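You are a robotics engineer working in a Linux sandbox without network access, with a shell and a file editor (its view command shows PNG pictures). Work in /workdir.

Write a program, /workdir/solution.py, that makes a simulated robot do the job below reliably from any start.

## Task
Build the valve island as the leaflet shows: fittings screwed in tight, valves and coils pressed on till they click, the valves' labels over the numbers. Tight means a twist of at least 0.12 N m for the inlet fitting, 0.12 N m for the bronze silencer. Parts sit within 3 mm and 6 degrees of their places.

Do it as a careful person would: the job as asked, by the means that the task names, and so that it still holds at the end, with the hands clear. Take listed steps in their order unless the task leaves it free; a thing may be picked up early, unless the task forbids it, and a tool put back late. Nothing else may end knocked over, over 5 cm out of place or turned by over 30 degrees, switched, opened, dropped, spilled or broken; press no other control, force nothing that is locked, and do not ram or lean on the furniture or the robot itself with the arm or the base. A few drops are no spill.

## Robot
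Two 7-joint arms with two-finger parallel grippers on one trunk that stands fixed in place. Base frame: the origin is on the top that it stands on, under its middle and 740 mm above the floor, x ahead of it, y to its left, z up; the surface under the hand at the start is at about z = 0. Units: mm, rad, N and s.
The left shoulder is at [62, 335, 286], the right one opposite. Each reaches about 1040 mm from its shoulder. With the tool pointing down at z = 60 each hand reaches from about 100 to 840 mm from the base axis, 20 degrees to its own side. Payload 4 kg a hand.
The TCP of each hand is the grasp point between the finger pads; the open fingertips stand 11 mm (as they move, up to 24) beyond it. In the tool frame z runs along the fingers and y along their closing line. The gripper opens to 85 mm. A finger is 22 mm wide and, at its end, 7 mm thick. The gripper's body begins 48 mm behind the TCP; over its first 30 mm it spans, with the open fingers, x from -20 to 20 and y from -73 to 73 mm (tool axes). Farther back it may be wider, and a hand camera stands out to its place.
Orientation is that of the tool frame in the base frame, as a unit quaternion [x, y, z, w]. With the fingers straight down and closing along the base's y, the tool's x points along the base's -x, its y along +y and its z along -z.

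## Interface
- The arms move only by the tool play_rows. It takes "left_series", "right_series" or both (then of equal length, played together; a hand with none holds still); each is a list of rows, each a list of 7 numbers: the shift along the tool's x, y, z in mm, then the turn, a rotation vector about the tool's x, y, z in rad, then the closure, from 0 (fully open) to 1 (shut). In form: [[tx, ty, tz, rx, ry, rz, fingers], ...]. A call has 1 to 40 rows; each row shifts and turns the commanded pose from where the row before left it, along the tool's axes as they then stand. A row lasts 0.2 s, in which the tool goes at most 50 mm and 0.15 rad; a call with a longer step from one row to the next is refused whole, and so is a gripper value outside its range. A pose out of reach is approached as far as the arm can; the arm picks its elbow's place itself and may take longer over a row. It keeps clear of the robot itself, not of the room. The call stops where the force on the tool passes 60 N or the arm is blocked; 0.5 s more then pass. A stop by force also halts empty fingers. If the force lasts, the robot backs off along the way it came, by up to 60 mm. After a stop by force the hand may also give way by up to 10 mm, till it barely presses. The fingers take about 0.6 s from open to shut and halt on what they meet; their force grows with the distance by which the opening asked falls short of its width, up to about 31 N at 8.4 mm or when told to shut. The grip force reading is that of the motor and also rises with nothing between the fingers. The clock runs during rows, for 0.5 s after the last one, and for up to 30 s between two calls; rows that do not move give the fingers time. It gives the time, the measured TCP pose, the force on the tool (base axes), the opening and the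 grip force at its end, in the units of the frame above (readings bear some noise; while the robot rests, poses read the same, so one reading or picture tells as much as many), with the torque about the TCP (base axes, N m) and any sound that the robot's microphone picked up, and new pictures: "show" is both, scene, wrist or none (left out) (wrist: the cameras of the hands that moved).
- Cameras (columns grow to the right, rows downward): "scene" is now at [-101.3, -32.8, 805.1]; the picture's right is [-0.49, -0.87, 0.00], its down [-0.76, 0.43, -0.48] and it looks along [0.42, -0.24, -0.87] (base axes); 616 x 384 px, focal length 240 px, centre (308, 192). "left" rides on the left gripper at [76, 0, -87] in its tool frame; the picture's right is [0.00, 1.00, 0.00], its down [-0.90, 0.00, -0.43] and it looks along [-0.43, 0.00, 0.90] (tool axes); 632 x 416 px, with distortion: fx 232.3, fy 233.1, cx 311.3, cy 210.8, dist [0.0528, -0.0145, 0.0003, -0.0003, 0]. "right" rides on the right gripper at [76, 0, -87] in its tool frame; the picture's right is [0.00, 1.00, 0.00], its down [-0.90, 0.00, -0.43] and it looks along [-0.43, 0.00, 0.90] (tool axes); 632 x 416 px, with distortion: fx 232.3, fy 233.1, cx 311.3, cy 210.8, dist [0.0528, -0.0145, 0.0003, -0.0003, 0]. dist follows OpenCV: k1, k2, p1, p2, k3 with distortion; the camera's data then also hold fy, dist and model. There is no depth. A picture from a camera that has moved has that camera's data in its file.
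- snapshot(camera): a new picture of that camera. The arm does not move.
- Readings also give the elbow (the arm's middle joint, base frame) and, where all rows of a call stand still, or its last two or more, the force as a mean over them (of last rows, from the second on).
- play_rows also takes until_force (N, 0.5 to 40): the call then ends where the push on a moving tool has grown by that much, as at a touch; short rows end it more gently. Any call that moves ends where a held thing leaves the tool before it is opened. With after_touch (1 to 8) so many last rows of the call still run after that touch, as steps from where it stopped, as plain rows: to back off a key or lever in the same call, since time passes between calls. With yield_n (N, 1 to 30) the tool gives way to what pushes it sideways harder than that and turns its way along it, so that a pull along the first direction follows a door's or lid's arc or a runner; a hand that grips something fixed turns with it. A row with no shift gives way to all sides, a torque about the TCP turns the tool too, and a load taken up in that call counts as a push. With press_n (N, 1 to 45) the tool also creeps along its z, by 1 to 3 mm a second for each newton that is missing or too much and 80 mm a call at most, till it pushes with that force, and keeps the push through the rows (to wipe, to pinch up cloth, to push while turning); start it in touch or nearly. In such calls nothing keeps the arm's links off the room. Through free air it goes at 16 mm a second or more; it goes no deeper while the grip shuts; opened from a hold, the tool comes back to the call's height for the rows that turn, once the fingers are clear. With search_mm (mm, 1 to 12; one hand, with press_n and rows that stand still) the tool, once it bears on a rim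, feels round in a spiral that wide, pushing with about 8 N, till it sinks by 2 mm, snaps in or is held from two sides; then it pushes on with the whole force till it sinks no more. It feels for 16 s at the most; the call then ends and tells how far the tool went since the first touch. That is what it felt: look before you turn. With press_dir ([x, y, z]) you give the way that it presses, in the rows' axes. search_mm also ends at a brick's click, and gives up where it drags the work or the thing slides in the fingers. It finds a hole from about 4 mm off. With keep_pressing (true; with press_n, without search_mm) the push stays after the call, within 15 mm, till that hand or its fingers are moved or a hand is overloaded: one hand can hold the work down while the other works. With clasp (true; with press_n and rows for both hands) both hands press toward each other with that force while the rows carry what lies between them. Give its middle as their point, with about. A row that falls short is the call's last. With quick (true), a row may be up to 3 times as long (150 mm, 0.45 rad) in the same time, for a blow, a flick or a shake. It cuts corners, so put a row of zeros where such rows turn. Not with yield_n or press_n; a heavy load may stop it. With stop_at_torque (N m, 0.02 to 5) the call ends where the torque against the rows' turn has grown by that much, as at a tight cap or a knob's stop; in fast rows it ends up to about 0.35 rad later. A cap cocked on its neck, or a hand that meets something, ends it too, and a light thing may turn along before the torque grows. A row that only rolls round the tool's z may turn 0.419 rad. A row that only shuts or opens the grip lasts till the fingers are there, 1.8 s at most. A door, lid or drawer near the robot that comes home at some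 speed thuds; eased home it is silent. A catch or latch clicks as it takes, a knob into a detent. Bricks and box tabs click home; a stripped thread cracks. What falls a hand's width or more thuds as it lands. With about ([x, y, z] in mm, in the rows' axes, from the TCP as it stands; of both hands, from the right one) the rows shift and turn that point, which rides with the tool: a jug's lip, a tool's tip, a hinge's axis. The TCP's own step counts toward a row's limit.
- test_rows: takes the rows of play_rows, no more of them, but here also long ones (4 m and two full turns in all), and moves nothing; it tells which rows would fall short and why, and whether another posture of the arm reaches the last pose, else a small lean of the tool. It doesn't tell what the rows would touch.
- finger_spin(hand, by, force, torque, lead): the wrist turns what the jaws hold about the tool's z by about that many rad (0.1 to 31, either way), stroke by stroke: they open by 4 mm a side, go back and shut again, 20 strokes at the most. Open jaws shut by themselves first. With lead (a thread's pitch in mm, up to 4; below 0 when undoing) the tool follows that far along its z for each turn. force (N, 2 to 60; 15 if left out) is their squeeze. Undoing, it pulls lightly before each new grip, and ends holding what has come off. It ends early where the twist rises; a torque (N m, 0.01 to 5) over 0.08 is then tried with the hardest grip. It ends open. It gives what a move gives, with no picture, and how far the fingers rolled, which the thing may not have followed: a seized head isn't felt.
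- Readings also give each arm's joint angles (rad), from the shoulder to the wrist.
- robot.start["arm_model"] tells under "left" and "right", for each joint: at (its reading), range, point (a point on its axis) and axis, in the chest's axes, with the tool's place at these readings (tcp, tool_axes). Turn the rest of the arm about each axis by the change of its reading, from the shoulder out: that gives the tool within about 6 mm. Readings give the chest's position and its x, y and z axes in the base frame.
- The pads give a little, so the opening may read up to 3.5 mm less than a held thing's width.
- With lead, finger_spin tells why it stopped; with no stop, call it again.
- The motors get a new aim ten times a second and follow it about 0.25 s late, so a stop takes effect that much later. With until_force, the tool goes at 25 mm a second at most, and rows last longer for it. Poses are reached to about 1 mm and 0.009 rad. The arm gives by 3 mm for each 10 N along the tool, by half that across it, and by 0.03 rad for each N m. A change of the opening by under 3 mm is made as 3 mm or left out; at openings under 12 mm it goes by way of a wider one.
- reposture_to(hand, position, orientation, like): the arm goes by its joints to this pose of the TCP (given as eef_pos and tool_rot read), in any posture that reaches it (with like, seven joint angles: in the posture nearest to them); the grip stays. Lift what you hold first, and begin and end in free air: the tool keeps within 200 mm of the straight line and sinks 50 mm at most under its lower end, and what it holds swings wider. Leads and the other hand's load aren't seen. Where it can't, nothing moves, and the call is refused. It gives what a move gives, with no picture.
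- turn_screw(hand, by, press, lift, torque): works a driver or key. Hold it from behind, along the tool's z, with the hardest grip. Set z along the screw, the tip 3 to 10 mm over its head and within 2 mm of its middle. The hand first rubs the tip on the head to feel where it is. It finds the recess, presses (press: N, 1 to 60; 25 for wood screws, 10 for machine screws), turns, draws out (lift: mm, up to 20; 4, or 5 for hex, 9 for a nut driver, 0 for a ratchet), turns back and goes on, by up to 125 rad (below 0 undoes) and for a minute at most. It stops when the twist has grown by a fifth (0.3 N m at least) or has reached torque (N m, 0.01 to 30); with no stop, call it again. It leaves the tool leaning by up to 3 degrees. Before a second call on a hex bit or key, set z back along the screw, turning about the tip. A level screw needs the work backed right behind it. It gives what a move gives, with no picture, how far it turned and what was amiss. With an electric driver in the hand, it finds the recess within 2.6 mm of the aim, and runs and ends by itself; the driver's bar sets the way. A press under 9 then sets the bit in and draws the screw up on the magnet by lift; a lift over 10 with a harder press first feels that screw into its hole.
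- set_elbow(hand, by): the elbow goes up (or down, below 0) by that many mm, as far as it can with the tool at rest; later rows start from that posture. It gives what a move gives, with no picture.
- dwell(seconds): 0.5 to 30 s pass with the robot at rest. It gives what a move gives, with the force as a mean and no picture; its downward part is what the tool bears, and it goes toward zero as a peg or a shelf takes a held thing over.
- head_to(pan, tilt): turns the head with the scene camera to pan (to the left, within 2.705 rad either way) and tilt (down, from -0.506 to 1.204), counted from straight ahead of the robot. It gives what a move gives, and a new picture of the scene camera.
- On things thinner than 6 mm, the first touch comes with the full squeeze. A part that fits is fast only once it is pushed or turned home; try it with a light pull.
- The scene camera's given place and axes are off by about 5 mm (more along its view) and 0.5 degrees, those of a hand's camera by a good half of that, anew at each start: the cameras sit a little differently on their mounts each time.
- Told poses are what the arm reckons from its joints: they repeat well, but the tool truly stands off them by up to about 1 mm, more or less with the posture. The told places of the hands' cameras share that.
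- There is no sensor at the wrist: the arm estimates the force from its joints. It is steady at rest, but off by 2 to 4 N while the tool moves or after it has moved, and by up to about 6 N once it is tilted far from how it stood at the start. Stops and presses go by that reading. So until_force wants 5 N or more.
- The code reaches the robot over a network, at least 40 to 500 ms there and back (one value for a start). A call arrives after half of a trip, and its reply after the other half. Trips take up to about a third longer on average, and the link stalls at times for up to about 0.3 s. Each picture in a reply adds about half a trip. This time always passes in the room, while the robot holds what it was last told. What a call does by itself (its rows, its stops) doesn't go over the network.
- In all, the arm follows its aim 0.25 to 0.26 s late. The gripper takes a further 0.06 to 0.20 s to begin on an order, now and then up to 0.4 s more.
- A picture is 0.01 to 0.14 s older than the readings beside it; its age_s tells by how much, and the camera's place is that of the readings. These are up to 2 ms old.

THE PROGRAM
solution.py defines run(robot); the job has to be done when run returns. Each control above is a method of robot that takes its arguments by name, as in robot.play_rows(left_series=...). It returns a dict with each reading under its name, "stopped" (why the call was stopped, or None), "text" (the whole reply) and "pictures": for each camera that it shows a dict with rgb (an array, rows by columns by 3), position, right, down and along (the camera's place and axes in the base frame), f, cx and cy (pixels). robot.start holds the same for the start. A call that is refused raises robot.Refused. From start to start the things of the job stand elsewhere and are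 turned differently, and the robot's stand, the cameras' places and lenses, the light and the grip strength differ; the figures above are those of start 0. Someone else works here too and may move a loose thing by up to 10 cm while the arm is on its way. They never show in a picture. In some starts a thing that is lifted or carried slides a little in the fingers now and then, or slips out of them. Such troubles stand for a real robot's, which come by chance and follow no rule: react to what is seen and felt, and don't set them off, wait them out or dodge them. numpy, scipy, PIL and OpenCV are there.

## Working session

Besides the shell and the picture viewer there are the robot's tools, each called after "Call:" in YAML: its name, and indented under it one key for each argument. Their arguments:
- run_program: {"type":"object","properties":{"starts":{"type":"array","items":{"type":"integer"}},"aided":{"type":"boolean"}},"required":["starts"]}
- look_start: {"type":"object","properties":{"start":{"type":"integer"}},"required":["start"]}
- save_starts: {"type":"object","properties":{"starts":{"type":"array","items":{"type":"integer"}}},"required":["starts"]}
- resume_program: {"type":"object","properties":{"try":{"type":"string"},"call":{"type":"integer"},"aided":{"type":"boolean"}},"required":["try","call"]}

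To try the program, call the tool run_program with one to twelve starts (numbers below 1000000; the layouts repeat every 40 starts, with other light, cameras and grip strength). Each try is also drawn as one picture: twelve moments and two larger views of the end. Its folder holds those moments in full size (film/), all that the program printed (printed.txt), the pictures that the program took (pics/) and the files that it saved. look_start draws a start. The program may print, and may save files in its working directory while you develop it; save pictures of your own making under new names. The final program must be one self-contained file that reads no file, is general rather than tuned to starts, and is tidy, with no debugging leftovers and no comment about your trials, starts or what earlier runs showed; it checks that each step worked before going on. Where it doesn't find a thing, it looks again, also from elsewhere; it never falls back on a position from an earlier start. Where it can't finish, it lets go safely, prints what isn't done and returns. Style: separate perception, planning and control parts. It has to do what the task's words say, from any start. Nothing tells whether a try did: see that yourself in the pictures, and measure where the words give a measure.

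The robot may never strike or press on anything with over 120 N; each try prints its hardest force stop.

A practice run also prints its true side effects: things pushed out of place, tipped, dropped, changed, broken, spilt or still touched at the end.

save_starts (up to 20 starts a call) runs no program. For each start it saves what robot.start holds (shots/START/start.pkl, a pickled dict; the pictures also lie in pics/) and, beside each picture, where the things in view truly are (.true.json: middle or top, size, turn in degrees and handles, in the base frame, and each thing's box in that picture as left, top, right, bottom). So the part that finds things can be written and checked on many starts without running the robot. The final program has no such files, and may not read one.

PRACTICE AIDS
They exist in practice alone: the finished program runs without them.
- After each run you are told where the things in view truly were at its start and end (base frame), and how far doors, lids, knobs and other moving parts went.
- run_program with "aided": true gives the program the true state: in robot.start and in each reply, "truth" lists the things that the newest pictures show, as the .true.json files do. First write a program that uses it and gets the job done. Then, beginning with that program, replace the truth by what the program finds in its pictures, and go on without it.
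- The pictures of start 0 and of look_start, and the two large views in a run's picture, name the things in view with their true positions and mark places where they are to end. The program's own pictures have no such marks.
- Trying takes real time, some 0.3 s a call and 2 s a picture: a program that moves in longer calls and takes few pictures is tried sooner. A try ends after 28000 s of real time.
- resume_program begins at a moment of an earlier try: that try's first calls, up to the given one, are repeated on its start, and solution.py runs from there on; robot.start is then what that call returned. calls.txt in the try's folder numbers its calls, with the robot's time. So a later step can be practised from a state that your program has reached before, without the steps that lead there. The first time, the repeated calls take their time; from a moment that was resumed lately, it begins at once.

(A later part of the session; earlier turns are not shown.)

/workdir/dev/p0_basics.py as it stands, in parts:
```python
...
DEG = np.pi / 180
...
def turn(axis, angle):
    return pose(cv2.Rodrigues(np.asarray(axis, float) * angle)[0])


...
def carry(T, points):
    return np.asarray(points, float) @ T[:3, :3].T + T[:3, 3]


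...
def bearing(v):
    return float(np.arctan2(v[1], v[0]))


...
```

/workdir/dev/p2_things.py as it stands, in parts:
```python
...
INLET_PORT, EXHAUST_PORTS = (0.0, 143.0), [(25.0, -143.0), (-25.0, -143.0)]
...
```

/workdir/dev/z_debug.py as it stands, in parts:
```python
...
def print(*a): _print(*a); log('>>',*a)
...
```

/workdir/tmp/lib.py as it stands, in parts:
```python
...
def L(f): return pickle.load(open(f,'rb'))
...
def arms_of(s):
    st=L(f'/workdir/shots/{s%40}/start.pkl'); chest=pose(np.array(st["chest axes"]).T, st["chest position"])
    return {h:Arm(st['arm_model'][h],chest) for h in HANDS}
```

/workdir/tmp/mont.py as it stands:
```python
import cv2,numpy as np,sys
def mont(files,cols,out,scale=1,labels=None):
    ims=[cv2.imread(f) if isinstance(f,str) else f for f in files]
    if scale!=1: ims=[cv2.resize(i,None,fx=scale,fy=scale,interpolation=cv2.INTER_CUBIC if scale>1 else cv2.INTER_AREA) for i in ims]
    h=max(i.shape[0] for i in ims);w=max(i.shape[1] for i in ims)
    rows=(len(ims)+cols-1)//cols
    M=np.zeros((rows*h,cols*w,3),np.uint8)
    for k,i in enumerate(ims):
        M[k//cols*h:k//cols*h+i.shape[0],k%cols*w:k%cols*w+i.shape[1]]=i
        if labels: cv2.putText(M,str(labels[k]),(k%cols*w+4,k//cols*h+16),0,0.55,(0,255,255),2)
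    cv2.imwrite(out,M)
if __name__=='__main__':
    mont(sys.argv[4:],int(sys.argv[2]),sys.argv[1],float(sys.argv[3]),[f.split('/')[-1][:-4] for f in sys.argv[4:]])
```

```bash
cd /workdir && cat tmp/lib.py tmp/ds.py tmp/b14.py dev/g1.py; ls runs
```

```text
import glob,os
for _f in sorted(glob.glob('/workdir/dev/p[0-9]*.py')):
    exec(compile(open(_f).read(),_f,'exec'))
import pickle
from mont import mont
def L(f): return pickle.load(open(f,'rb'))
def gam(i,g=0.6): return (255*(np.clip(i,0,255)/255.)**g).astype(np.uint8)
def toolpose(last,h): return pose(Rotation.from_quat(last[h+'_tool_rot']).as_matrix(),last[h+'_eef_pos'])
def overlay(view,items,zoom=4,crop=None,pad=12,g=0.7):
    pts=[]
    for shape,T in items:
        i=shape.edges_seen(carry(inverse(T),view.eye)); P=carry(T,shape.edge[i]); P=P[view.shows(P,skip=shape)]; pts.append(view.project(P))
    allp=np.vstack(pts) if pts else np.zeros((0,2))
    if crop is None:
        if len(allp)==0: crop=(0,0,*view.size)
        else:
            a=np.maximum(allp.min(0)-pad,0).astype(int); b=np.minimum(allp.max(0)+pad,view.size).astype(int); crop=(*a,*b)
    im=gam(view.rgb[crop[1]:crop[3],crop[0]:crop[2],::-1],g)
    if zoom>20: zoom=zoom/max(im.shape[:2])
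    im=cv2.resize(im,None,fx=zoom,fy=zoom,interpolation=cv2.INTER_CUBIC)
    for p in allp:
        q=np.round((p-crop[:2]+0.5)*zoom-0.5).astype(int)
        if 0<=q[0]<im.shape[1] and 0<=q[1]<im.shape[0]: im[q[1]:q[1]+1+(zoom>3),q[0]:q[0]+1+(zoom>3)]=(255,0,255)
    return im
np.set_printoptions(precision=2,suppress=True,linewidth=170)
def ortho(view,T,xs,ys,z,res):
    # picture: up = +x, right = -y of frame T
    a=np.arange(xs[1],xs[0],-res); b=np.arange(ys[1],ys[0],-res)
    A,B=np.meshgrid(a,b,indexing='ij'); P=carry(T,np.dstack([A,B,np.full(A.shape,z)]))
    m=view.project(P).astype(np.float32)
    return cv2.remap(view.rgb,m,None,cv2.INTER_LINEAR)[...,::-1].astype(np.uint8).copy()
def truth(s):
    import json
    th={}
    for c in ['scene','left','right']:
        for t in json.load(open(f'/workdir/shots/{s}/pics/000_{c}.true.json'))['things']: th[(t['name'],tuple(t['centre']))]=t
    return list(th.values())
def V(f):
    d=L(f); d['pic']['rgb']=cv2.imdecode(d['pic']['rgb'],1); return d
def arms_of(s):
    st=L(f'/workdir/shots/{s%40}/start.pkl'); chest=pose(np.array(st["chest axes"]).T, st["chest position"])
    return {h:Arm(st['arm_model'][h],chest) for h in HANDS}
import sys,time; sys.path.insert(0,'/workdir/tmp')
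from lib import *
KIND={k.name:k for k in NEEDED}; KIND['solenoid coil']=COIL; KIND['bronze silencer']=SILENCER
def body_of(arms): return [(MAST,np.eye(4))]+[(COLUMN,shift(*a.foot)) for a in arms.values()]
def mkview(d,arms,things=()):
    bl=[(hand_outline(round(d['width'])),d['tool'])]+body_of(arms)+[l for h,a in arms.items() for l in a.outline(d['joints'][h])[:3]]
    return View(d['pic'],d['camera'],bl,things,d['mat'])
def build(run):
    s=int(run.split('start')[1]); arms=arms_of(s); fs=sorted(glob.glob(run+'/v*.pkl')); ds=[V(f) for f in fs]
    M=ds[-1]['manifold']; vs=[mkview(d,arms,[(MANIFOLD,M)]) for d in ds]
    things={}
    for k,d in enumerate(ds):
        for t in d['truth']:
            if t['name'] in KIND: things.setdefault((t['name'],tuple(t['centre'])),[t,[]])[1].append(k)
    out=[]
    for (name,c),(t,ks) in things.items():
        kind=KIND[name]; c=np.array(c); 
        moved=NEEDED[kind]==1 and sum(n==name for n,_ in things)>1
        cand=[k for k in (ks if moved else range(len(ds))) if vs[k].shows(c[None])[0] and vs[k].frames(c,25)]
        cand=sorted(cand,key=lambda k: vs[k].scale(c))[:3]
        if not cand: continue
        best=(0,None)
        for resting in kind.rests:
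            if kind is COIL and resting is not kind.rests[0]: continue
            if kind.family=='valve' and (rest_of(resting)=='upright')!=(c[2]>15): continue
            if kind.family=='fitting' and rest_of(resting)!='lying': continue
            for yaw in ([0] if kind is COIL else np.arange(36)*10*DEG):
              for roll in ([0,20,40] if kind.family=='fitting' else [0]):
                T=turn(Z,yaw)@resting@turn(Z,roll*DEG); T=shift(*((c-carry(T,kind.shape.middle))*(1,1,0)))@T
                sc=sum(edge_support(vs[k],kind.shape,T) for k in cand[:1])
                T=refine([(vs[k],kind.shape,np.eye(4)) for k in cand[:2]],lambda v: shift(*(c+(*v[:2],0)))@turn(Z,v[2])@shift(*-c)@T,(1.5,1.5,0.1),(4,2.5,1.5))
                sc=np.mean([edge_support(vs[k],kind.shape,T) for k in cand])
                if sc>best[0]: best=(sc,T)
        out.append(dict(name=kind.name,c=c,T=best[1],sup=best[0],views=ks if moved else None,yaw=t['yaw']))
    return dict(run=run,s=s,fs=fs,M=M,things=out)
if __name__=='__main__':
    from multiprocessing import Pool
    cv2.setNumThreads(1)
    R=Pool(2).map(build,sorted(glob.glob('runs/017*')))
    pickle.dump(R,open('tmp/ds.pkl','wb'))
    for r in R: print(r['s'],len(r['things']),' '.join('%s:%.2f/%.1f'%(t['name'][:2],t['sup'],np.linalg.norm((carry(t['T'],KIND[t['name']].shape.middle)-t['c'])[:2])) for t in r['things']))
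def bench_of(d,arms):
    b=Bench(body_of(arms)); b.manifold=d['manifold']; b.rack=d['rack']; b.ceiling=d['ceiling'].astype(np.float32); b.bare=d['bare'].copy(); b.sharpness=d['sharp'].astype(float)
    if 'seen' in d: b.seen=d['seen'].copy()
    SE={s.name:s for st in STEPS for s in st}
    for name,T,seat,hand,label,scale in d['parts']:
        p=Part(type('S',(),dict(kind=KIND[name],pose=T,scale=scale,merit=1))); p.seat=SE.get(seat); p.hand=hand; p.label=label; b.parts.append(p)
    return b
def mapimg(H,z=3,top=300):
    im=cv2.applyColorMap(np.uint8(255*np.sqrt(np.clip(H/top,0,1)))[::-1,::-1],cv2.COLORMAP_TURBO); return cv2.resize(im,(220*z,140*z),interpolation=cv2.INTER_NEAREST)
import sys; sys.path.insert(0,'/workdir/tmp')
from ds import *
import json
R=L('tmp/ds.pkl')
def scene(run):
    f=sorted(glob.glob(run+'/pics/*_scene.json'))[-1]; j=json.load(open(f)); j['rgb']=cv2.imread(f[:-4]+'png')[...,::-1]; return j
def one(r):
    arms=arms_of(r['s']); b=Bench(body_of(arms)); t0=time.process_time(); o=''
    pic=scene(r['run']); d=V(r['fs'][0])
    b.carve(View(pic,told_camera(pic),b.robot_body+[l for h,a in arms.items() for l in a.outline(a.parked(d['joints'][h]))]))
    b.manifold=r['M']; ims=[mapimg(b.obstacles(),2)]
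    for k,f in enumerate(r['fs']):
        v=mkview(V(f),arms); b.absorb(v); o+='%d%s%s '%(len(b.parts),'' if b.rack is not None else 'r','U'*int(b.upset)); b.upset=False
    ims.append(mapimg(b.obstacles(),2)); bad=[]
    for p in b.parts:
        e=min([(np.linalg.norm((p.middle-t['c'])[:2]),p.pose[:3,2]@t['T'][:3,2]) for t in r['things'] if t['name']==p.kind.name],default=(99,0))
        if (e[0]>2.5 or e[1]<0.98) and not (p.kind is SILENCER and e[0]>20): bad.append((p.kind.name,p.middle.round().tolist(),round(e[0],1),round(e[1],2),round(p.merit,2)))
    print(r['s'],o,'cpu %.0f'%(time.process_time()-t0),[k.name for k in b.missing()],bad,[round(float(p.label),1) for p in b.parts if p.kind.stems],flush=True)
    return ims,b
from multiprocessing import Pool
cv2.setNumThreads(1)
def two(r): return one(r)[0]
if __name__=='__main__':
    A=Pool(2).map(two,R); mont([i[20:230] for a in A[:9] for i in a],4,'tmp/o.png',0.85)


def run(robot):
    job = Job(robot)
    Bench.absorb = lambda self, view: self.carve(view) or []
    job.find_manifold()
    M = job.bench.manifold
    known = {}
    def note():
        for t in job.rig.state.get('truth') or []:
            known[(t['name'], tuple(np.round(np.array(t['centre'][:2]) / 8)))] = t
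    def look(target, far, hand):
        Planner.effort = lambda self, h, postures: 0.25 * np.abs(postures - self.joints[h]).max(-1) + 9 * (h != hand)
        try:
            job.bench.absorb(job.look(np.array(target, float), far)); note()
        except Setback as s:
            log('fail', s)
    note()
    for t in robot.start['truth']: known[(t['name'], tuple(np.round(np.array(t['centre'][:2]) / 8)))] = t
    for xy in [(-100, -40), (130, -40), (150, -330), (-80, -330)]:
        look(carry(M, (*xy, 10)), 300, 'right')
    things = list(known.values())
    pick = [t for t in things if 'silencer' in t['name'] or 'inlet' in t['name']] + [t for t in things if 'coil' in t['name']][:2]
    for t in sorted(pick, key=lambda t: t['centre'][1])[:5]:
        look(t['centre'], 185, 'right')
    for xy in [(0, 0), (-100, 280), (130, 280)]:
        look(carry(M, (*xy, 10)), 300, 'left')
    for t in sorted([t for t in known.values() if 'valve' in t['name']], key=lambda t: t['centre'][1])[:6]:
        look(t['centre'], 185, 'left')
    pickle.dump(list(known.values()), open('truth.pkl', 'wb'))
002_start1
004_start3
005_start3
006_start3
007_start3
008_start3
009_start0
009_start1
009_start2
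009_start3
009_start4
009_start5
010_start3
011_start3
012_start3
013_start3
014_start3
015_start3
016_start2
016_start3
017_start40
017_start41
017_start44
017_start45
017_start47
017_start52
017_start53
017_start54
017_start55
017_start66
```

```bash
cd /workdir && export OMP_NUM_THREADS=1 && sed -i 's/b.carve(View(pic,told_camera(pic),b.robot_body+/b.carve(View(pic,told_camera(pic),b.robot_body[1:]+/' tmp/b14.py && time python3 tmp/b14.py; python3 tmp/mont.py tmp/m0.png 2 1.0 $(ls runs/017_start4[0145]/pics/*_scene.png | awk 'NR%2==0')
```

```text
44 7r 8r 10r 14 15 15 15 15 15 17 17 17 16 17 17 18  cpu 17 [] [('blue valve', [365.0, 219.0, 10.0], np.float64(4.3), np.float64(1.0), np.float64(0.35)), ('coil', [412.0, 109.0, 11.0], np.float64(3.3), np.float64(1.0), np.float64(0.78)), ('coil', [326.0, 79.0, 11.0], np.float64(4.5), np.float64(1.0), np.float64(0.78)), ('red valve', [270.0, 238.0, 23.0], np.float64(6.9), np.float64(1.0), np.float64(0.29)), ('white valve', [520.0, 721.0, 23.0], np.float64(665.9), np.float64(0.0), np.float64(0.19))] [1.0, 0.0, 3.8, 2.5, 1.0, 0.3]
40 4r 5r 12r 14 14 14 14 14 14 14 15 17 18 18 18 18 18 18  cpu 20 [] [('coil', [553.0, -752.0, 11.0], np.float64(91.3), np.float64(1.0), np.float64(0.53))] [2.0, 1.0, 0.0, 2.6, 3.8, 0.0]
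45 5r 7r 9r 14 16 16 16 16 16 17 17 17 17 17 17 18 18  cpu 15 [] [('orange valve', [494.0, 357.0, 10.0], np.float64(5.4), np.float64(1.0), np.float64(0.32))] [2.5, 3.4, 3.9, 3.6, 2.0, 0.0]
41 7r 9r 13 14 14 14 14 14 14 14 17 17 18 18 18 18 18  cpu 18 [] [('coil', [280.0, -245.0, 11.0], np.float64(2.7), np.float64(1.0), np.float64(0.65)), ('green valve', [393.0, 387.0, 10.0], np.float64(2.7), np.float64(1.0), np.float64(0.59)), ('blue valve', [156.0, 160.0, 23.0], np.float64(3.0), np.float64(1.0), np.float64(0.23))] [3.8, 0.0, 3.8, 1.0, 1.0, 0.5]
47 2r 5r 9r 14 14 14 14 14 15 15 16 18 18 18 18 18 18 18  cpu 18 [] [('coil', [330.0, -704.0, 11.0], np.float64(3.1), np.float64(1.0), np.float64(0.74))] [0.0, 0.7, 1.8, 3.4, 1.0, 2.8]
53 7r 9r 10r 11 13 13 13 13 15 18 18 18 18 18 18 18 18  cpu 26 [] [('coil', [304.0, -262.0, 11.0], np.float64(3.4), np.float64(1.0), np.float64(0.69))] [2.2, 1.8, 0.0, 1.5, 1.5, 2.0]
52 11r 12r 13r 15 15 15 15 16 16 18 18 18 18 18 18 18 18  cpu 20 [] [('white valve', [377.0, 87.0, 10.0], np.float64(3.3), np.float64(1.0), np.float64(0.38)), ('coil', [460.0, -180.0, 11.0], np.float64(2.9), np.float64(1.0), np.float64(0.49)), ('green valve', [220.0, 74.0, 10.0], np.float64(2.7), np.float64(1.0), np.float64(0.5)), ('coil', [355.0, -181.0, 11.0], np.float64(2.9), np.float64(1.0), np.float64(0.56))] [1.5, 4.1, 3.3, 1.5, 0.0, 0.0]
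54 8r 9r 9r 14 14 14 14 14 14 15 17 17 16 16 16 17 17  cpu 20 ['coil'] [] [3.8, 4.2, 1.0, 3.5, 0.0, 0.0]
55 8r 9r 10r 14 14 14 14 14 14 14 17 18 18 18 18 18 18 18  cpu 26 [] [('coil', [100.0, -110.0, 11.0], np.float64(3.8), np.float64(1.0), np.float64(0.64))] [3.9, 0.0, 1.5, 1.5, 4.0, 3.6]
66 6r 6r 8r 12 15 15 15U 15 15 16 17 17 17 18 18 18 18  cpu 22 [] [('coil', [519.0, -335.0, 11.0], np.float64(4.3), np.float64(1.0), np.float64(0.77)), ('coil', [335.0, -339.0, 11.0], np.float64(2.8), np.float64(1.0), np.float64(0.8))] [0.0, 2.5, 1.7, 4.1, 3.8, 0.0]
real	1m59.219s
user	3m17.872s
sys	0m3.477s
```

View /workdir/tmp/o.png

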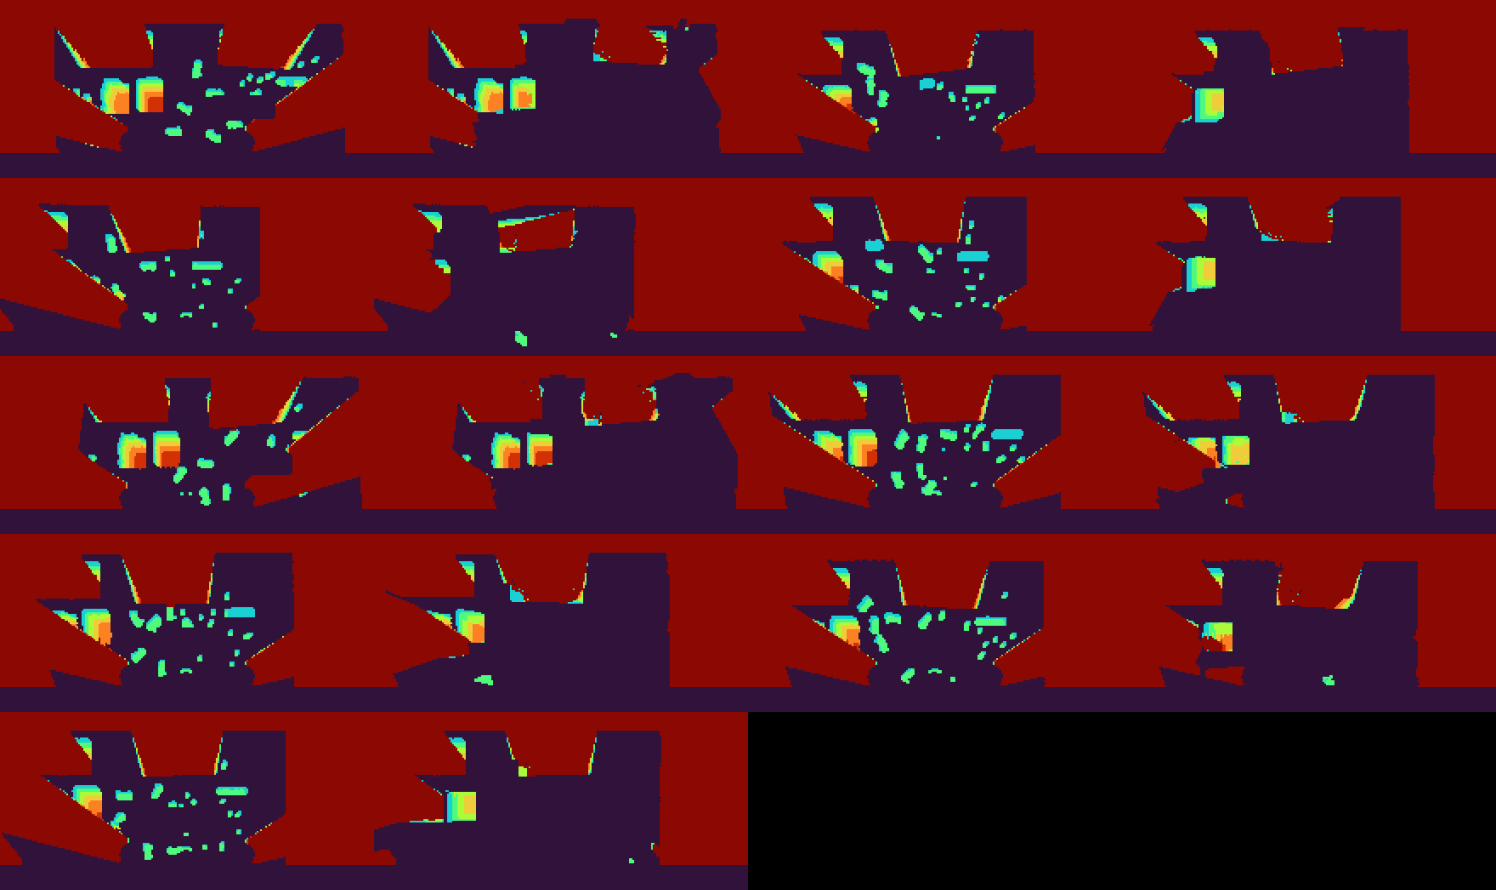

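View /workdir/tmp/m0.png

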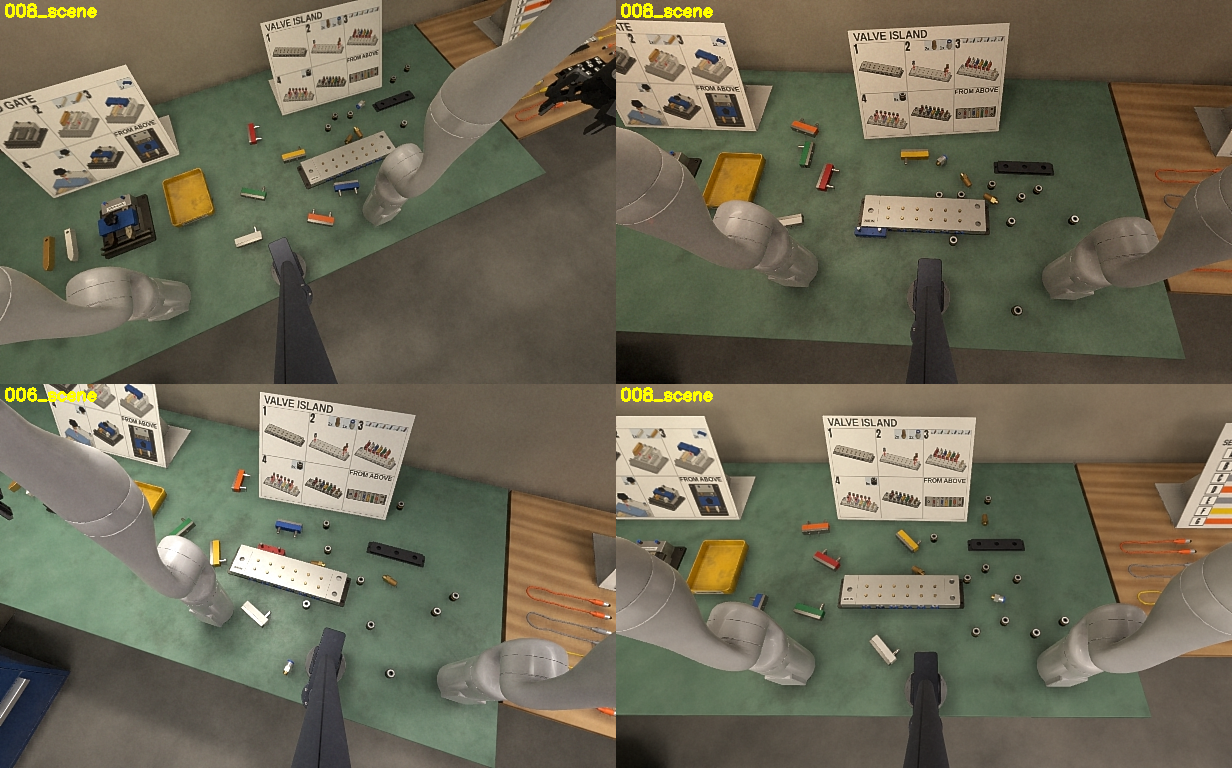

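```bash
cd /workdir && grep -n -B12 -A8 "fing " runs/016_start3/log.txt | cut -c1-420 | head -70; grep -n -i "refus\|no way" runs/016_start*/log.txt | cut -c1-300 | head
```

```text
runs/016_start2/log.txt:467:>> Could not look: no way to park the left arm
runs/016_start2/log.txt:468:>> Could not look: no way to park the left arm
runs/016_start2/log.txt:469:>> Could not look: no way to park the left arm
runs/016_start2/log.txt:470:>> Could not look: no way to park the left arm
runs/016_start2/log.txt:471:>> Could not look: no way to park the left arm
runs/016_start2/log.txt:472:>> Could not look: no way to park the left arm
runs/016_start2/log.txt:473:>> Could not look: no way to park the left arm
runs/016_start2/log.txt:474:>> Could not look: no way to park the left arm
runs/016_start2/log.txt:475:>> Could not look: no way to park the left arm
runs/016_start2/log.txt:476:>> Could not look: no way to park the left arm
```

```bash
cd /workdir && cat runs/015_start3/printed.txt | cut -c1-600 | tail -20; ls runs/016_start3 | grep -v pkl; grep -n finger_spin -A1 runs/016_start3/calls.txt | cut -c1-300; python3 - <<'E'
import sys; sys.path.insert(0,'tmp')
from lib import *
print(arms_of(3)['left'].limits)
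for f in sorted(glob.glob('runs/016_start3/v*.pkl'))[8:26]:
    d=L(f); print(f[-9:],d['hand'],d['joints'][d['hand']])
E
```

```text
shut t 62.0 [345.5  82.2  53.7]  F [-0.7, -0.3, -0.9] M [0.06, 0.04, 0.04] w 0.0 29.1 None {}
lift t 63.8 [344.9  81.7 130.2] err [-0.4 -0.  -0.1] 0.003 F [-1.2, -1.2, -1.8] M [0.2, -0.13, -0.07] w 0.0 29.3 None {}
over t 66.3 [290.5 127.5 112.4] err [-0.1 -0.   0.1] 0.002 F [-0.4, -0.2, 2.2] M [0.1, 0.07, 0.1] w 0.0 29.3 None {}
touch t 70.0 [290.6 127.5  85.4] err [-0.  -0.   0.1] 0.004 F [-0.2, -0.5, 1.9] M [0.05, 0.05, 0.04] w 0.0 29.1 None {}
press t 89.3 [290.7 129.9  54. ]  F [-5.0, -3.1, 6.7] M [0.39, 0.09, 0.02] w 0.0 29.5 None {'the right tool went since the first touch': [-0.3, 2.6, 0.0]}
open t 91.3 [293.  130.2  53.7]  F [2.3, -1.0, -1.0] M [0.21, -0.13, -0.07] w 34.4 0.2 None {}
Traceback (most recent call last):
  File "solution.py", line 779, in run
    v=look(x,h,(192,-159,12),np.pi,200,'inlet'); s=best_sighting(v,INLET,(192,-159,12),INLET.rests); F=s.pose; print(s.rest,s.paint,s.edge,F[:3,3],F[:3,2])
  File "solution.py", line 761, in look
    fly(x,h,shift(*(np.array(p,float)-C[:3,2]*dist-C[:3,3]))@T); return x.snap(h,name)
    ~~~^^^^^^^^^^^^^^^^^^^^^^^^^^^^^^^^^^^^^^^^^^^^^^^^^^^^^^^^
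  File "solution.py", line 752, in fly
    assert m[k]>.1,q
           ^^^^^^^
AssertionError: [0.9 0.2 0.  2.5 0.  0.4 2.2]
calls.txt
film
film.png
log.txt
pics
printed.txt
solution.py
[[-3.05  3.05]
 [-2.2   2.2 ]
 [-3.05  3.05]
 [ 0.03  2.53]
 [-3.05  3.05]
 [-2.04  2.04]
 [-3.05  3.05]]
v0029.pkl right [ 0.99  0.32 -0.04  1.8   0.01  1.02 -1.56]
v0031.pkl right [ 0.94  0.22 -0.03  1.94  0.01  0.98 -1.5 ]
v0035.pkl left [-0.34  0.27  1.18  2.16 -0.09  1.19 -2.6 ]
v0038.pkl right [-2.44  0.37  0.08  2.13 -0.09  1.25 -0.04]
v0043.pkl right [ 1.13  0.29 -0.04  1.97 -0.36  1.05 -0.96]
v0050.pkl left [-0.21  0.77  0.02  1.02 -0.01  1.36 -1.34]
v0053.pkl left [ 0.49  0.04 -0.18  2.17  0.01  0.94 -0.67]
v0055.pkl left [ 0.39 -0.03 -0.09  2.23 -0.01  0.94 -0.48]
v0057.pkl left [ 0.52  0.34 -0.02  2.2  -0.01  1.22 -0.01]
v0059.pkl left [ 1.04  0.46 -0.02  1.57  0.01  1.11 -0.55]
v0061.pkl left [ 0.77  0.2   0.01  1.96 -0.    0.98 -0.23]
v0066.pkl right [ 2.19 -0.34 -0.01  2.39  0.27  0.83  2.34]
v0069.pkl right [-0.2   0.69  0.03  1.17 -0.02  1.28  1.8 ]
v0072.pkl right [ 1.01  0.37 -0.03  2.13  0.02  1.25  0.  ]
v0074.pkl right [ 1.17  0.41 -0.03  1.66  0.01  1.07  0.37]
v0076.pkl right [ 1.25  0.65 -0.02  1.34 -0.12  0.82  0.38]
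v0078.pkl right [ 0.99  0.13 -0.01  2.06  0.    0.95  0.06]
v0081.pkl right [ 0.1   0.58 -0.    2.29 -0.56  0.82 -0.25]
```

```bash
cd /workdir && grep -n -B14 -A8 " fing" runs/016_start2/log.txt | cut -c1-420 | head -70; grep -c "" runs/016_start*/log.txt; grep -h ">>" runs/016_start*/log.txt | sort | uniq -c | cut -c1-260; grep -h "snap\|touch\|press" runs/01[0-5]_start3/printed.txt | cut -c1-250
```

```text
142-  113 310 play r [394.1 226.5  68.6] w 39.2 F [-1.5, 0.8, -0.1]
143-  114 313 play r [394.1 226.   35.1] w 39.2 F [-1.2, -0.5, 0.6] {'until_force': 9}
144-  115 315 play r [394.2 226.1  35.5] w 22.8 F [-1.6, -0.9, 2.7]
145-  116 316 play r [394.1 225.3  98.8] w 22.8 F [-0.8, 0.8, -1.2]
146-  117 319 repo r [265.4 112.6 121.7] w 22.8 F [-0.9, 1.5, 0.8]
147-  118 view r [303.6  46.9 209.9] cpu 51
148-    in hand [-0.5  0.1  2.3] [0.1 2.2 0.1] paint 0.52 edge 0.70 share 0.74
149-    found [('coil', 'l', [-46.0, 61.0])] doubted []
150-    place off [-0.1 -0.2  0. ]
151-PUT inlet fitting [265.2 112.1  22. ] z[0.0, 0.0, 1.0] x30 tool [265.8 111.3  59. ] z[-0.02, 0.03, -1.0] x-60 inlet fitting
152-  119 322 play r [266.1 111.4 112.1] w 22.8 F [-0.1, -0.5, -0.9]
153-  120 323 play r [265.4 110.9  80.9] w 22.8 F [-0.6, 0.6, -0.3]
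154-  121 325 play r [265.5 110.9  68.7] w 22.8 F [-0.5, 0.1, 0.6] {'until_force': 7}
155-  122 342 play r [266.  111.7  62.1] w 22.8 F [-9.9, 5.9, 9.7] {'press_n': 10, 'search_mm': 4} {'the right tool went since the first touch': [0.1, -0.3, -0.9]}
156:  123 403 fing r [265.6 111.8  60.8] w 34.4 F [-2.6, 1.2, -0.9] {'by': 31, 'torque': 0.22} {'fingers rolled': 13.963, 'strokes': 5}
157:  124 469 fing r [264.6 112.1  59.7] w 34.4 F [-1.2, 0.9, 0.0] {'by': 31, 'torque': 0.22} the twist at the wrist rose to the torque asked for {'fingers rolled': 10.996, 'strokes': 6}
158-  125 470 play r [264.6 112.1  59.7] w 34.4 F [-1.2, 0.9, 0.0]
159-  126 471 play r [265.9 109.4 125.3] w 34.4 F [-0.8, 0.0, -1.5]
160-  127 view r [343.1  97.4 211.7] cpu 52
161->> The inlet fitting is fitted.
162-    found [('white valve', 'l', [266.0, 304.0])] doubted [('coil', [166.0, -92.0]), ('coil', [128.0, -88.0])]
163-TAKE silencer [ 345.9 -350.6   13.9] z[-0.98, 0.15, -0.12] x-84 right tool [ 336.8 -349.3   30.1] z[-0.46, 0.07, -0.88] x-8 -> lying [ 394.9 -152.2   13.9] label inf cpu 53
164-  128 476 repo r [ 344.1 -161.7  179.4] w 34.4 F [-1.1, 1.1, -1.0]
165-  129 478 repo r [ 367.5 -353.7   87. ] w 34.4 F [-2.6, 1.7, -1.6]
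runs/016_start2/log.txt:825
runs/016_start3/log.txt:372
     15 >> Could not look: no way found
    211 >> Could not look: no way to park the left arm
      1 >> Gave up: play_rows was refused: -0.0011764705882353343 is not a number from 0 to 1
      1 >> Not done: inlet fitting, silencer 1, silencer 2, red valve at station 1, white valve at station 2, blue valve at station 3, yellow valve at station 4, green valve at station 5, orange valve at station 6, rear coil at station 1, front coil at station
      1 >> Not done: silencer 1, silencer 2, red valve at station 1, white valve at station 2, blue valve at station 3, yellow valve at station 4, green valve at station 5, orange valve at station 6, rear coil at station 1, front coil at station 1, rear coil a
      1 >> Setback: no inlet fitting can be brought to its seat
      3 >> Setback: no way found
      3 >> Setback: no way to park the left arm
      2 >> Setback: reposture_to was refused: it found no way there; nothing moved
      2 >> Setback: the inlet fitting is not where it was
      1 >> Setback: the right hand fell short: out of reach
      1 >> Setback: the silencer is not where it was
      1 >> The inlet fitting is fitted.
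    fly(x,h,raised(U@G,60),tag='turned'); x.snap(h,'turned','white'); x.snap('scene')
 t 51.0 [477.2 121.9  75.2] err [ 46.8 -40.7  15.2] 0.181 F [-0.8, -1.6, 1.2] M [-0.23, 0.34, 0.04] w 40.0 0.0 stopped in row 25 (right hand): the force on the tool passed its limit at 66 N (the readings are from after the stop); the commanded pose i
down t 52.4 [476.9 120.8  76. ] err [ 46.5 -41.8  66. ] 0.174 F [-2.0, -2.1, -0.3] M [-0.2, 0.34, 0.05] w 40.0 0.0 stopped in row 2 (right hand): the arm was blocked; the commanded pose is now the measured one {'the right wrist leant on something, up
shut t 53.7 [477.  121.3  75.8]  F [-2.7, -2.3, -1.0] M [-0.21, 0.31, 0.05] w 0.0 30.0 None {'hardest press of base, trunk or arm so far': '52 N', 'stops so far': '2, the hardest at 66 N'}
lift t 55.3 [473.9 126.7  85.5] err [ 43.5 -35.9  -4.5] 0.150 F [-1.9, -2.2, -0.3] M [-0.28, 0.41, 0.05] w 0.0 0.1 stopped in row 4 (right hand): the force on the tool passed its limit at 60 N (the readings are from after the stop); the commanded pos
over t 62.9 [258.9 127.6  78.2] err [ 0.3  0.  -0.1] 0.012 F [0.1, -0.8, -0.5] M [0.06, 0.08, -0.08] w 0.0 0.0 None {'hardest press of base, trunk or arm so far': '52 N', 'stops so far': '3, the hardest at 66 N'}
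touch t 65.2 [259.3 127.3  65.1] err [ 0.7 -0.2 -0.2] 0.012 F [-0.4, -0.2, 0.1] M [0.11, 0.04, 0.12] w 0.0 0.1 None {'hardest press of base, trunk or arm so far': '52 N', 'stops so far': '3, the hardest at 66 N'}
press t 82.9 [258.8 127.3  60.6]  F [-0.2, 0.0, 5.4] M [0.1, 0.09, -0.02] w 0.0 30.5 None {'the right tool went since the first touch': [0.0, -0.5, 0.0], 'hardest press of base, trunk or arm so far': '52 N', 'stops so far': '3, the hardest at 66 N'}
open t 85.3 [258.8 127.2  60.6]  F [-0.2, -1.1, -1.2] M [0.1, 0.1, -0.01] w 34.0 0.0 None {'hardest press of base, trunk or arm so far': '52 N', 'stops so far': '3, the hardest at 66 N'}
 t 92.2 [425.1  45.9  73.4] err [ 0.8 -1.1 -4.3] 0.011 F [-2.5, -0.4, -2.3] M [0.02, -0.3, -0.03] w 34.0 0.0 None {'hardest press of base, trunk or arm so far': '52 N', 'stops so far': '3, the hardest at 66 N'}
down t 108.8 [424.7  42.3  30.3] err [0.2 0.4 0. ] 0.004 F [-0.6, -1.5, 0.4] M [0.24, 0.06, 0.07] w 40.0 0.0 None {'hardest press of base, trunk or arm so far': '52 N', 'stops so far': '3, the hardest at 66 N'}
shut t 110.2 [424.6  42.2  30.2]  F [-0.3, -1.5, 0.5] M [0.26, 0.09, 0.07] w 21.8 37.1 None {'hardest press of base, trunk or arm so far': '52 N', 'stops so far': '3, the hardest at 66 N'}
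lift t 112.1 [423.9  41.7 130.6] err [-0.6 -0.2  0.3] 0.004 F [-0.4, -0.3, -0.6] M [0.02, 0.01, -0.02] w 21.8 38.0 None {'hardest press of base, trunk or arm so far': '52 N', 'stops so far': '3, the hardest at 66 N'}
over t 115.5 [290.4 128.  112.7] err [-0.2  0.5  0.4] 0.004 F [0.5, -0.8, -0.2] M [0.05, 0.19, 0.06] w 21.8 37.9 None {'hardest press of base, trunk or arm so far': '52 N', 'stops so far': '3, the hardest at 66 N'}
touch t 119.2 [290.8 127.8  86. ] err [0.2 0.2 0.7] 0.003 F [0.0, -0.9, -0.1] M [0.09, 0.1, 0.13] w 21.8 37.7 None {'hardest press of base, trunk or arm so far': '52 N', 'stops so far': '3, the hardest at 66 N'}
press t 131.1 [299.5 127.2  60.1]  F [-1.4, 2.1, 8.4] M [0.08, -0.1, -0.05] w 21.8 37.7 None {'the right tool went since the first touch': [8.7, -0.3, -1.0], 'hardest press of base, trunk or arm so far': '52 N', 'stops so far': '3, the hardest at 66 
open t 132.8 [299.5 126.7  59.9]  F [-0.6, 0.8, 0.5] M [-0.05, 0.04, -0.05] w 33.7 0.1 None {'hardest press of base, trunk or arm so far': '52 N', 'stops so far': '3, the hardest at 66 N'}
    fly(x,h,raised(U@G,130),tag='turned'); x.snap(h,'turned','white'); x.snap('scene')
touch t 68.4 [258.6 128.3  72.2] err [-0.   0.8  6.9] 0.003 F [-0.2, -0.5, 0.1] M [0.24, 0.04, 0.06] w 20.0 37.7 stopped in row 7 (right hand): the force on the tool changed by as much as was asked; the commanded pose now lies on the row's line, as f
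press t 77.2 [258.6 127.9  66.5]  F [-0.1, -0.4, 1.7] M [0.09, 0.2, 0.11] w 20.0 37.3 stopped in row 3 (right hand): it sank and bears again, or is held from two sides; the commanded pose is now the measured one {'the right tool went since the first 
touch t 70.0 [290.6 127.5  85.4] err [-0.  -0.   0.1] 0.004 F [-0.2, -0.5, 1.9] M [0.05, 0.05, 0.04] w 0.0 29.1 None {}
press t 89.3 [290.7 129.9  54. ]  F [-5.0, -3.1, 6.7] M [0.39, 0.09, 0.02] w 0.0 29.5 None {'the right tool went since the first touch': [-0.3, 2.6, 0.0]}
    fly(x,h,shift(*(np.array(p,float)-C[:3,2]*dist-C[:3,3]))@T); return x.snap(h,name)
```

```bash
cd /workdir && python3 - <<'E'
import sys; sys.path.insert(0,'tmp')
from lib import *
M=L('tmp/manis.pkl'); print(type(M), M[0] if not isinstance(M,dict) else list(M.items())[0])
for s in range(40):
    m=M[s]; T=m if getattr(m,'shape',None)==(4,4) else m[0]
    arms=arms_of(s); 
    if T[0,0]<0: T=T@turn(Z,np.pi)
    ports=carry(T,[(*p,0) for p in [INLET_PORT]+EXHAUST_PORTS])
    d=[[round(np.linalg.norm((p-a.foot)[:2])) for p in ports] for a in arms.values()]
    print(s,T[:2,3].round(),round(bearing(T[:3,0])/DEG),d,'mast',np.linalg.norm(ports[:,:2],axis=1).round(), '***' if np.min(d)<165 else '')
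E
```

```text
<class 'dict'> (0, array([[   1.  ,    0.03,    0.  ,  275.  ],
       [  -0.03,    1.  ,    0.  , -325.  ],
       [   0.  ,    0.  ,    1.  ,    0.  ],
       [   0.  ,    0.  ,    0.  ,    1.  ]]))
0 [ 275. -325.] -2 [[557, 833, 818], [265, 273, 230]] mast [334. 554. 527.] 
1 [220.  25.] -2 [[232, 484, 466], [524, 277, 249]] mast [281. 268. 223.] 
2 [275. -30.] 2 [[302, 559, 540], [490, 291, 250]] mast [293. 350. 309.] 
3 [260.  70.] 2 [[227, 463, 442], [577, 346, 313]] mast [332. 299. 251.] 
4 [215. 170.] 2 [[151, 354, 333], [660, 403, 381]] mast [377. 247. 197.] ***
5 [260.  65.] -2 [[239, 464, 441], [576, 334, 305]] mast [337. 291. 243.] 
6 [265.  75.] -2 [[238, 458, 434], [587, 345, 316]] mast [347. 293. 244.] 
7 [ 260. -425.] 2 [[642, 926, 917], [201, 330, 299]] mast [380. 637. 617.] 
8 [270.  85.] -2 [[238, 452, 427], [598, 355, 327]] mast [357. 296. 247.] 
9 [ 270. -125.] 0 [[376, 643, 626], [406, 243, 195]] mast [271. 399. 363.] 
10 [255. -35.] 2 [[292, 555, 538], [477, 272, 231]] mast [272. 335. 295.] 
11 [260. 125.] 2 [[205, 416, 393], [629, 388, 359]] mast [370. 290. 241.] 
12 [ 260. -125.] -2 [[373, 638, 621], [404, 228, 181]] mast [266. 388. 352.] 
13 [265. -25.] -2 [[298, 547, 527], [495, 277, 239]] mast [295. 331. 288.] 
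14 [210. -20.] -2 [[259, 522, 507], [479, 238, 206]] mast [248. 282. 242.] 
15 [265.  20.] -2 [[268, 506, 485], [536, 305, 272]] mast [315. 311. 265.] 
16 [ 270. -135.] -2 [[387, 651, 633], [401, 235, 187]] mast [275. 402. 367.] 
17 [260.  75.] 2 [[225, 459, 438], [581, 349, 317]] mast [335. 298. 250.] 
18 [260.  70.] 2 [[227, 463, 442], [577, 346, 313]] mast [332. 299. 251.] 
19 [260. 185.] 2 [[195, 368, 340], [686, 438, 413]] mast [415. 293. 244.] 
20 [270. 170.] -2 [[216, 381, 352], [678, 424, 401]] mast [417. 291. 242.] 
21 [215. -80.] 2 [[306, 582, 570], [420, 214, 172]] mast [219. 331. 297.] 
22 [225. -30.] 2 [[270, 538, 524], [471, 251, 213]] mast [247. 308. 269.] 
23 [260.  25.] -2 [[261, 500, 478], [539, 305, 273]] mast [314. 304. 258.] 
24 [265.  70.] 2 [[232, 466, 444], [579, 349, 316]] mast [336. 304. 256.] 
25 [ 265. -125.] -2 [[376, 640, 622], [406, 233, 186]] mast [271. 392. 356.] 
26 [260. 125.] -2 [[214, 412, 386], [632, 381, 356]] mast [377. 281. 231.] 
27 [270. -30.] 2 [[298, 556, 538], [488, 287, 246]] mast [288. 346. 304.] 
28 [265. 125.] 0 [[214, 417, 392], [632, 387, 360]] mast [377. 291. 241.] 
29 [210.  80.] 2 [[180, 431, 415], [572, 323, 296]] mast [303. 248. 200.] 
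30 [265. 175.] -2 [[210, 374, 345], [681, 426, 403]] mast [417. 287. 237.] 
31 [255. -35.] 2 [[293, 555, 538], [477, 272, 231]] mast [272. 335. 295.] 
32 [255. 175.] 2 [[191, 373, 346], [675, 427, 401]] mast [404. 287. 237.] 
33 [265. 160.] 2 [[202, 391, 364], [664, 420, 392]] mast [399. 296. 246.] 
34 [260. -30.] -2 [[299, 550, 530], [488, 270, 232]] mast [288. 330. 287.] 
35 [ 265. -130.] 2 [[375, 646, 632], [397, 242, 193]] mast [260. 401. 367.] 
36 [ 260. -225.] 0 [[458, 733, 720], [318, 228, 179]] mast [273. 465. 437.] 
37 [210.  30.] 2 [[214, 477, 462], [523, 283, 252]] mast [268. 265. 221.] 
38 [265.  70.] 2 [[232, 466, 444], [578, 349, 316]] mast [336. 304. 256.] 
39 [260.  75.] -2 [[233, 455, 432], [585, 341, 313]] mast [343. 288. 240.] 
```

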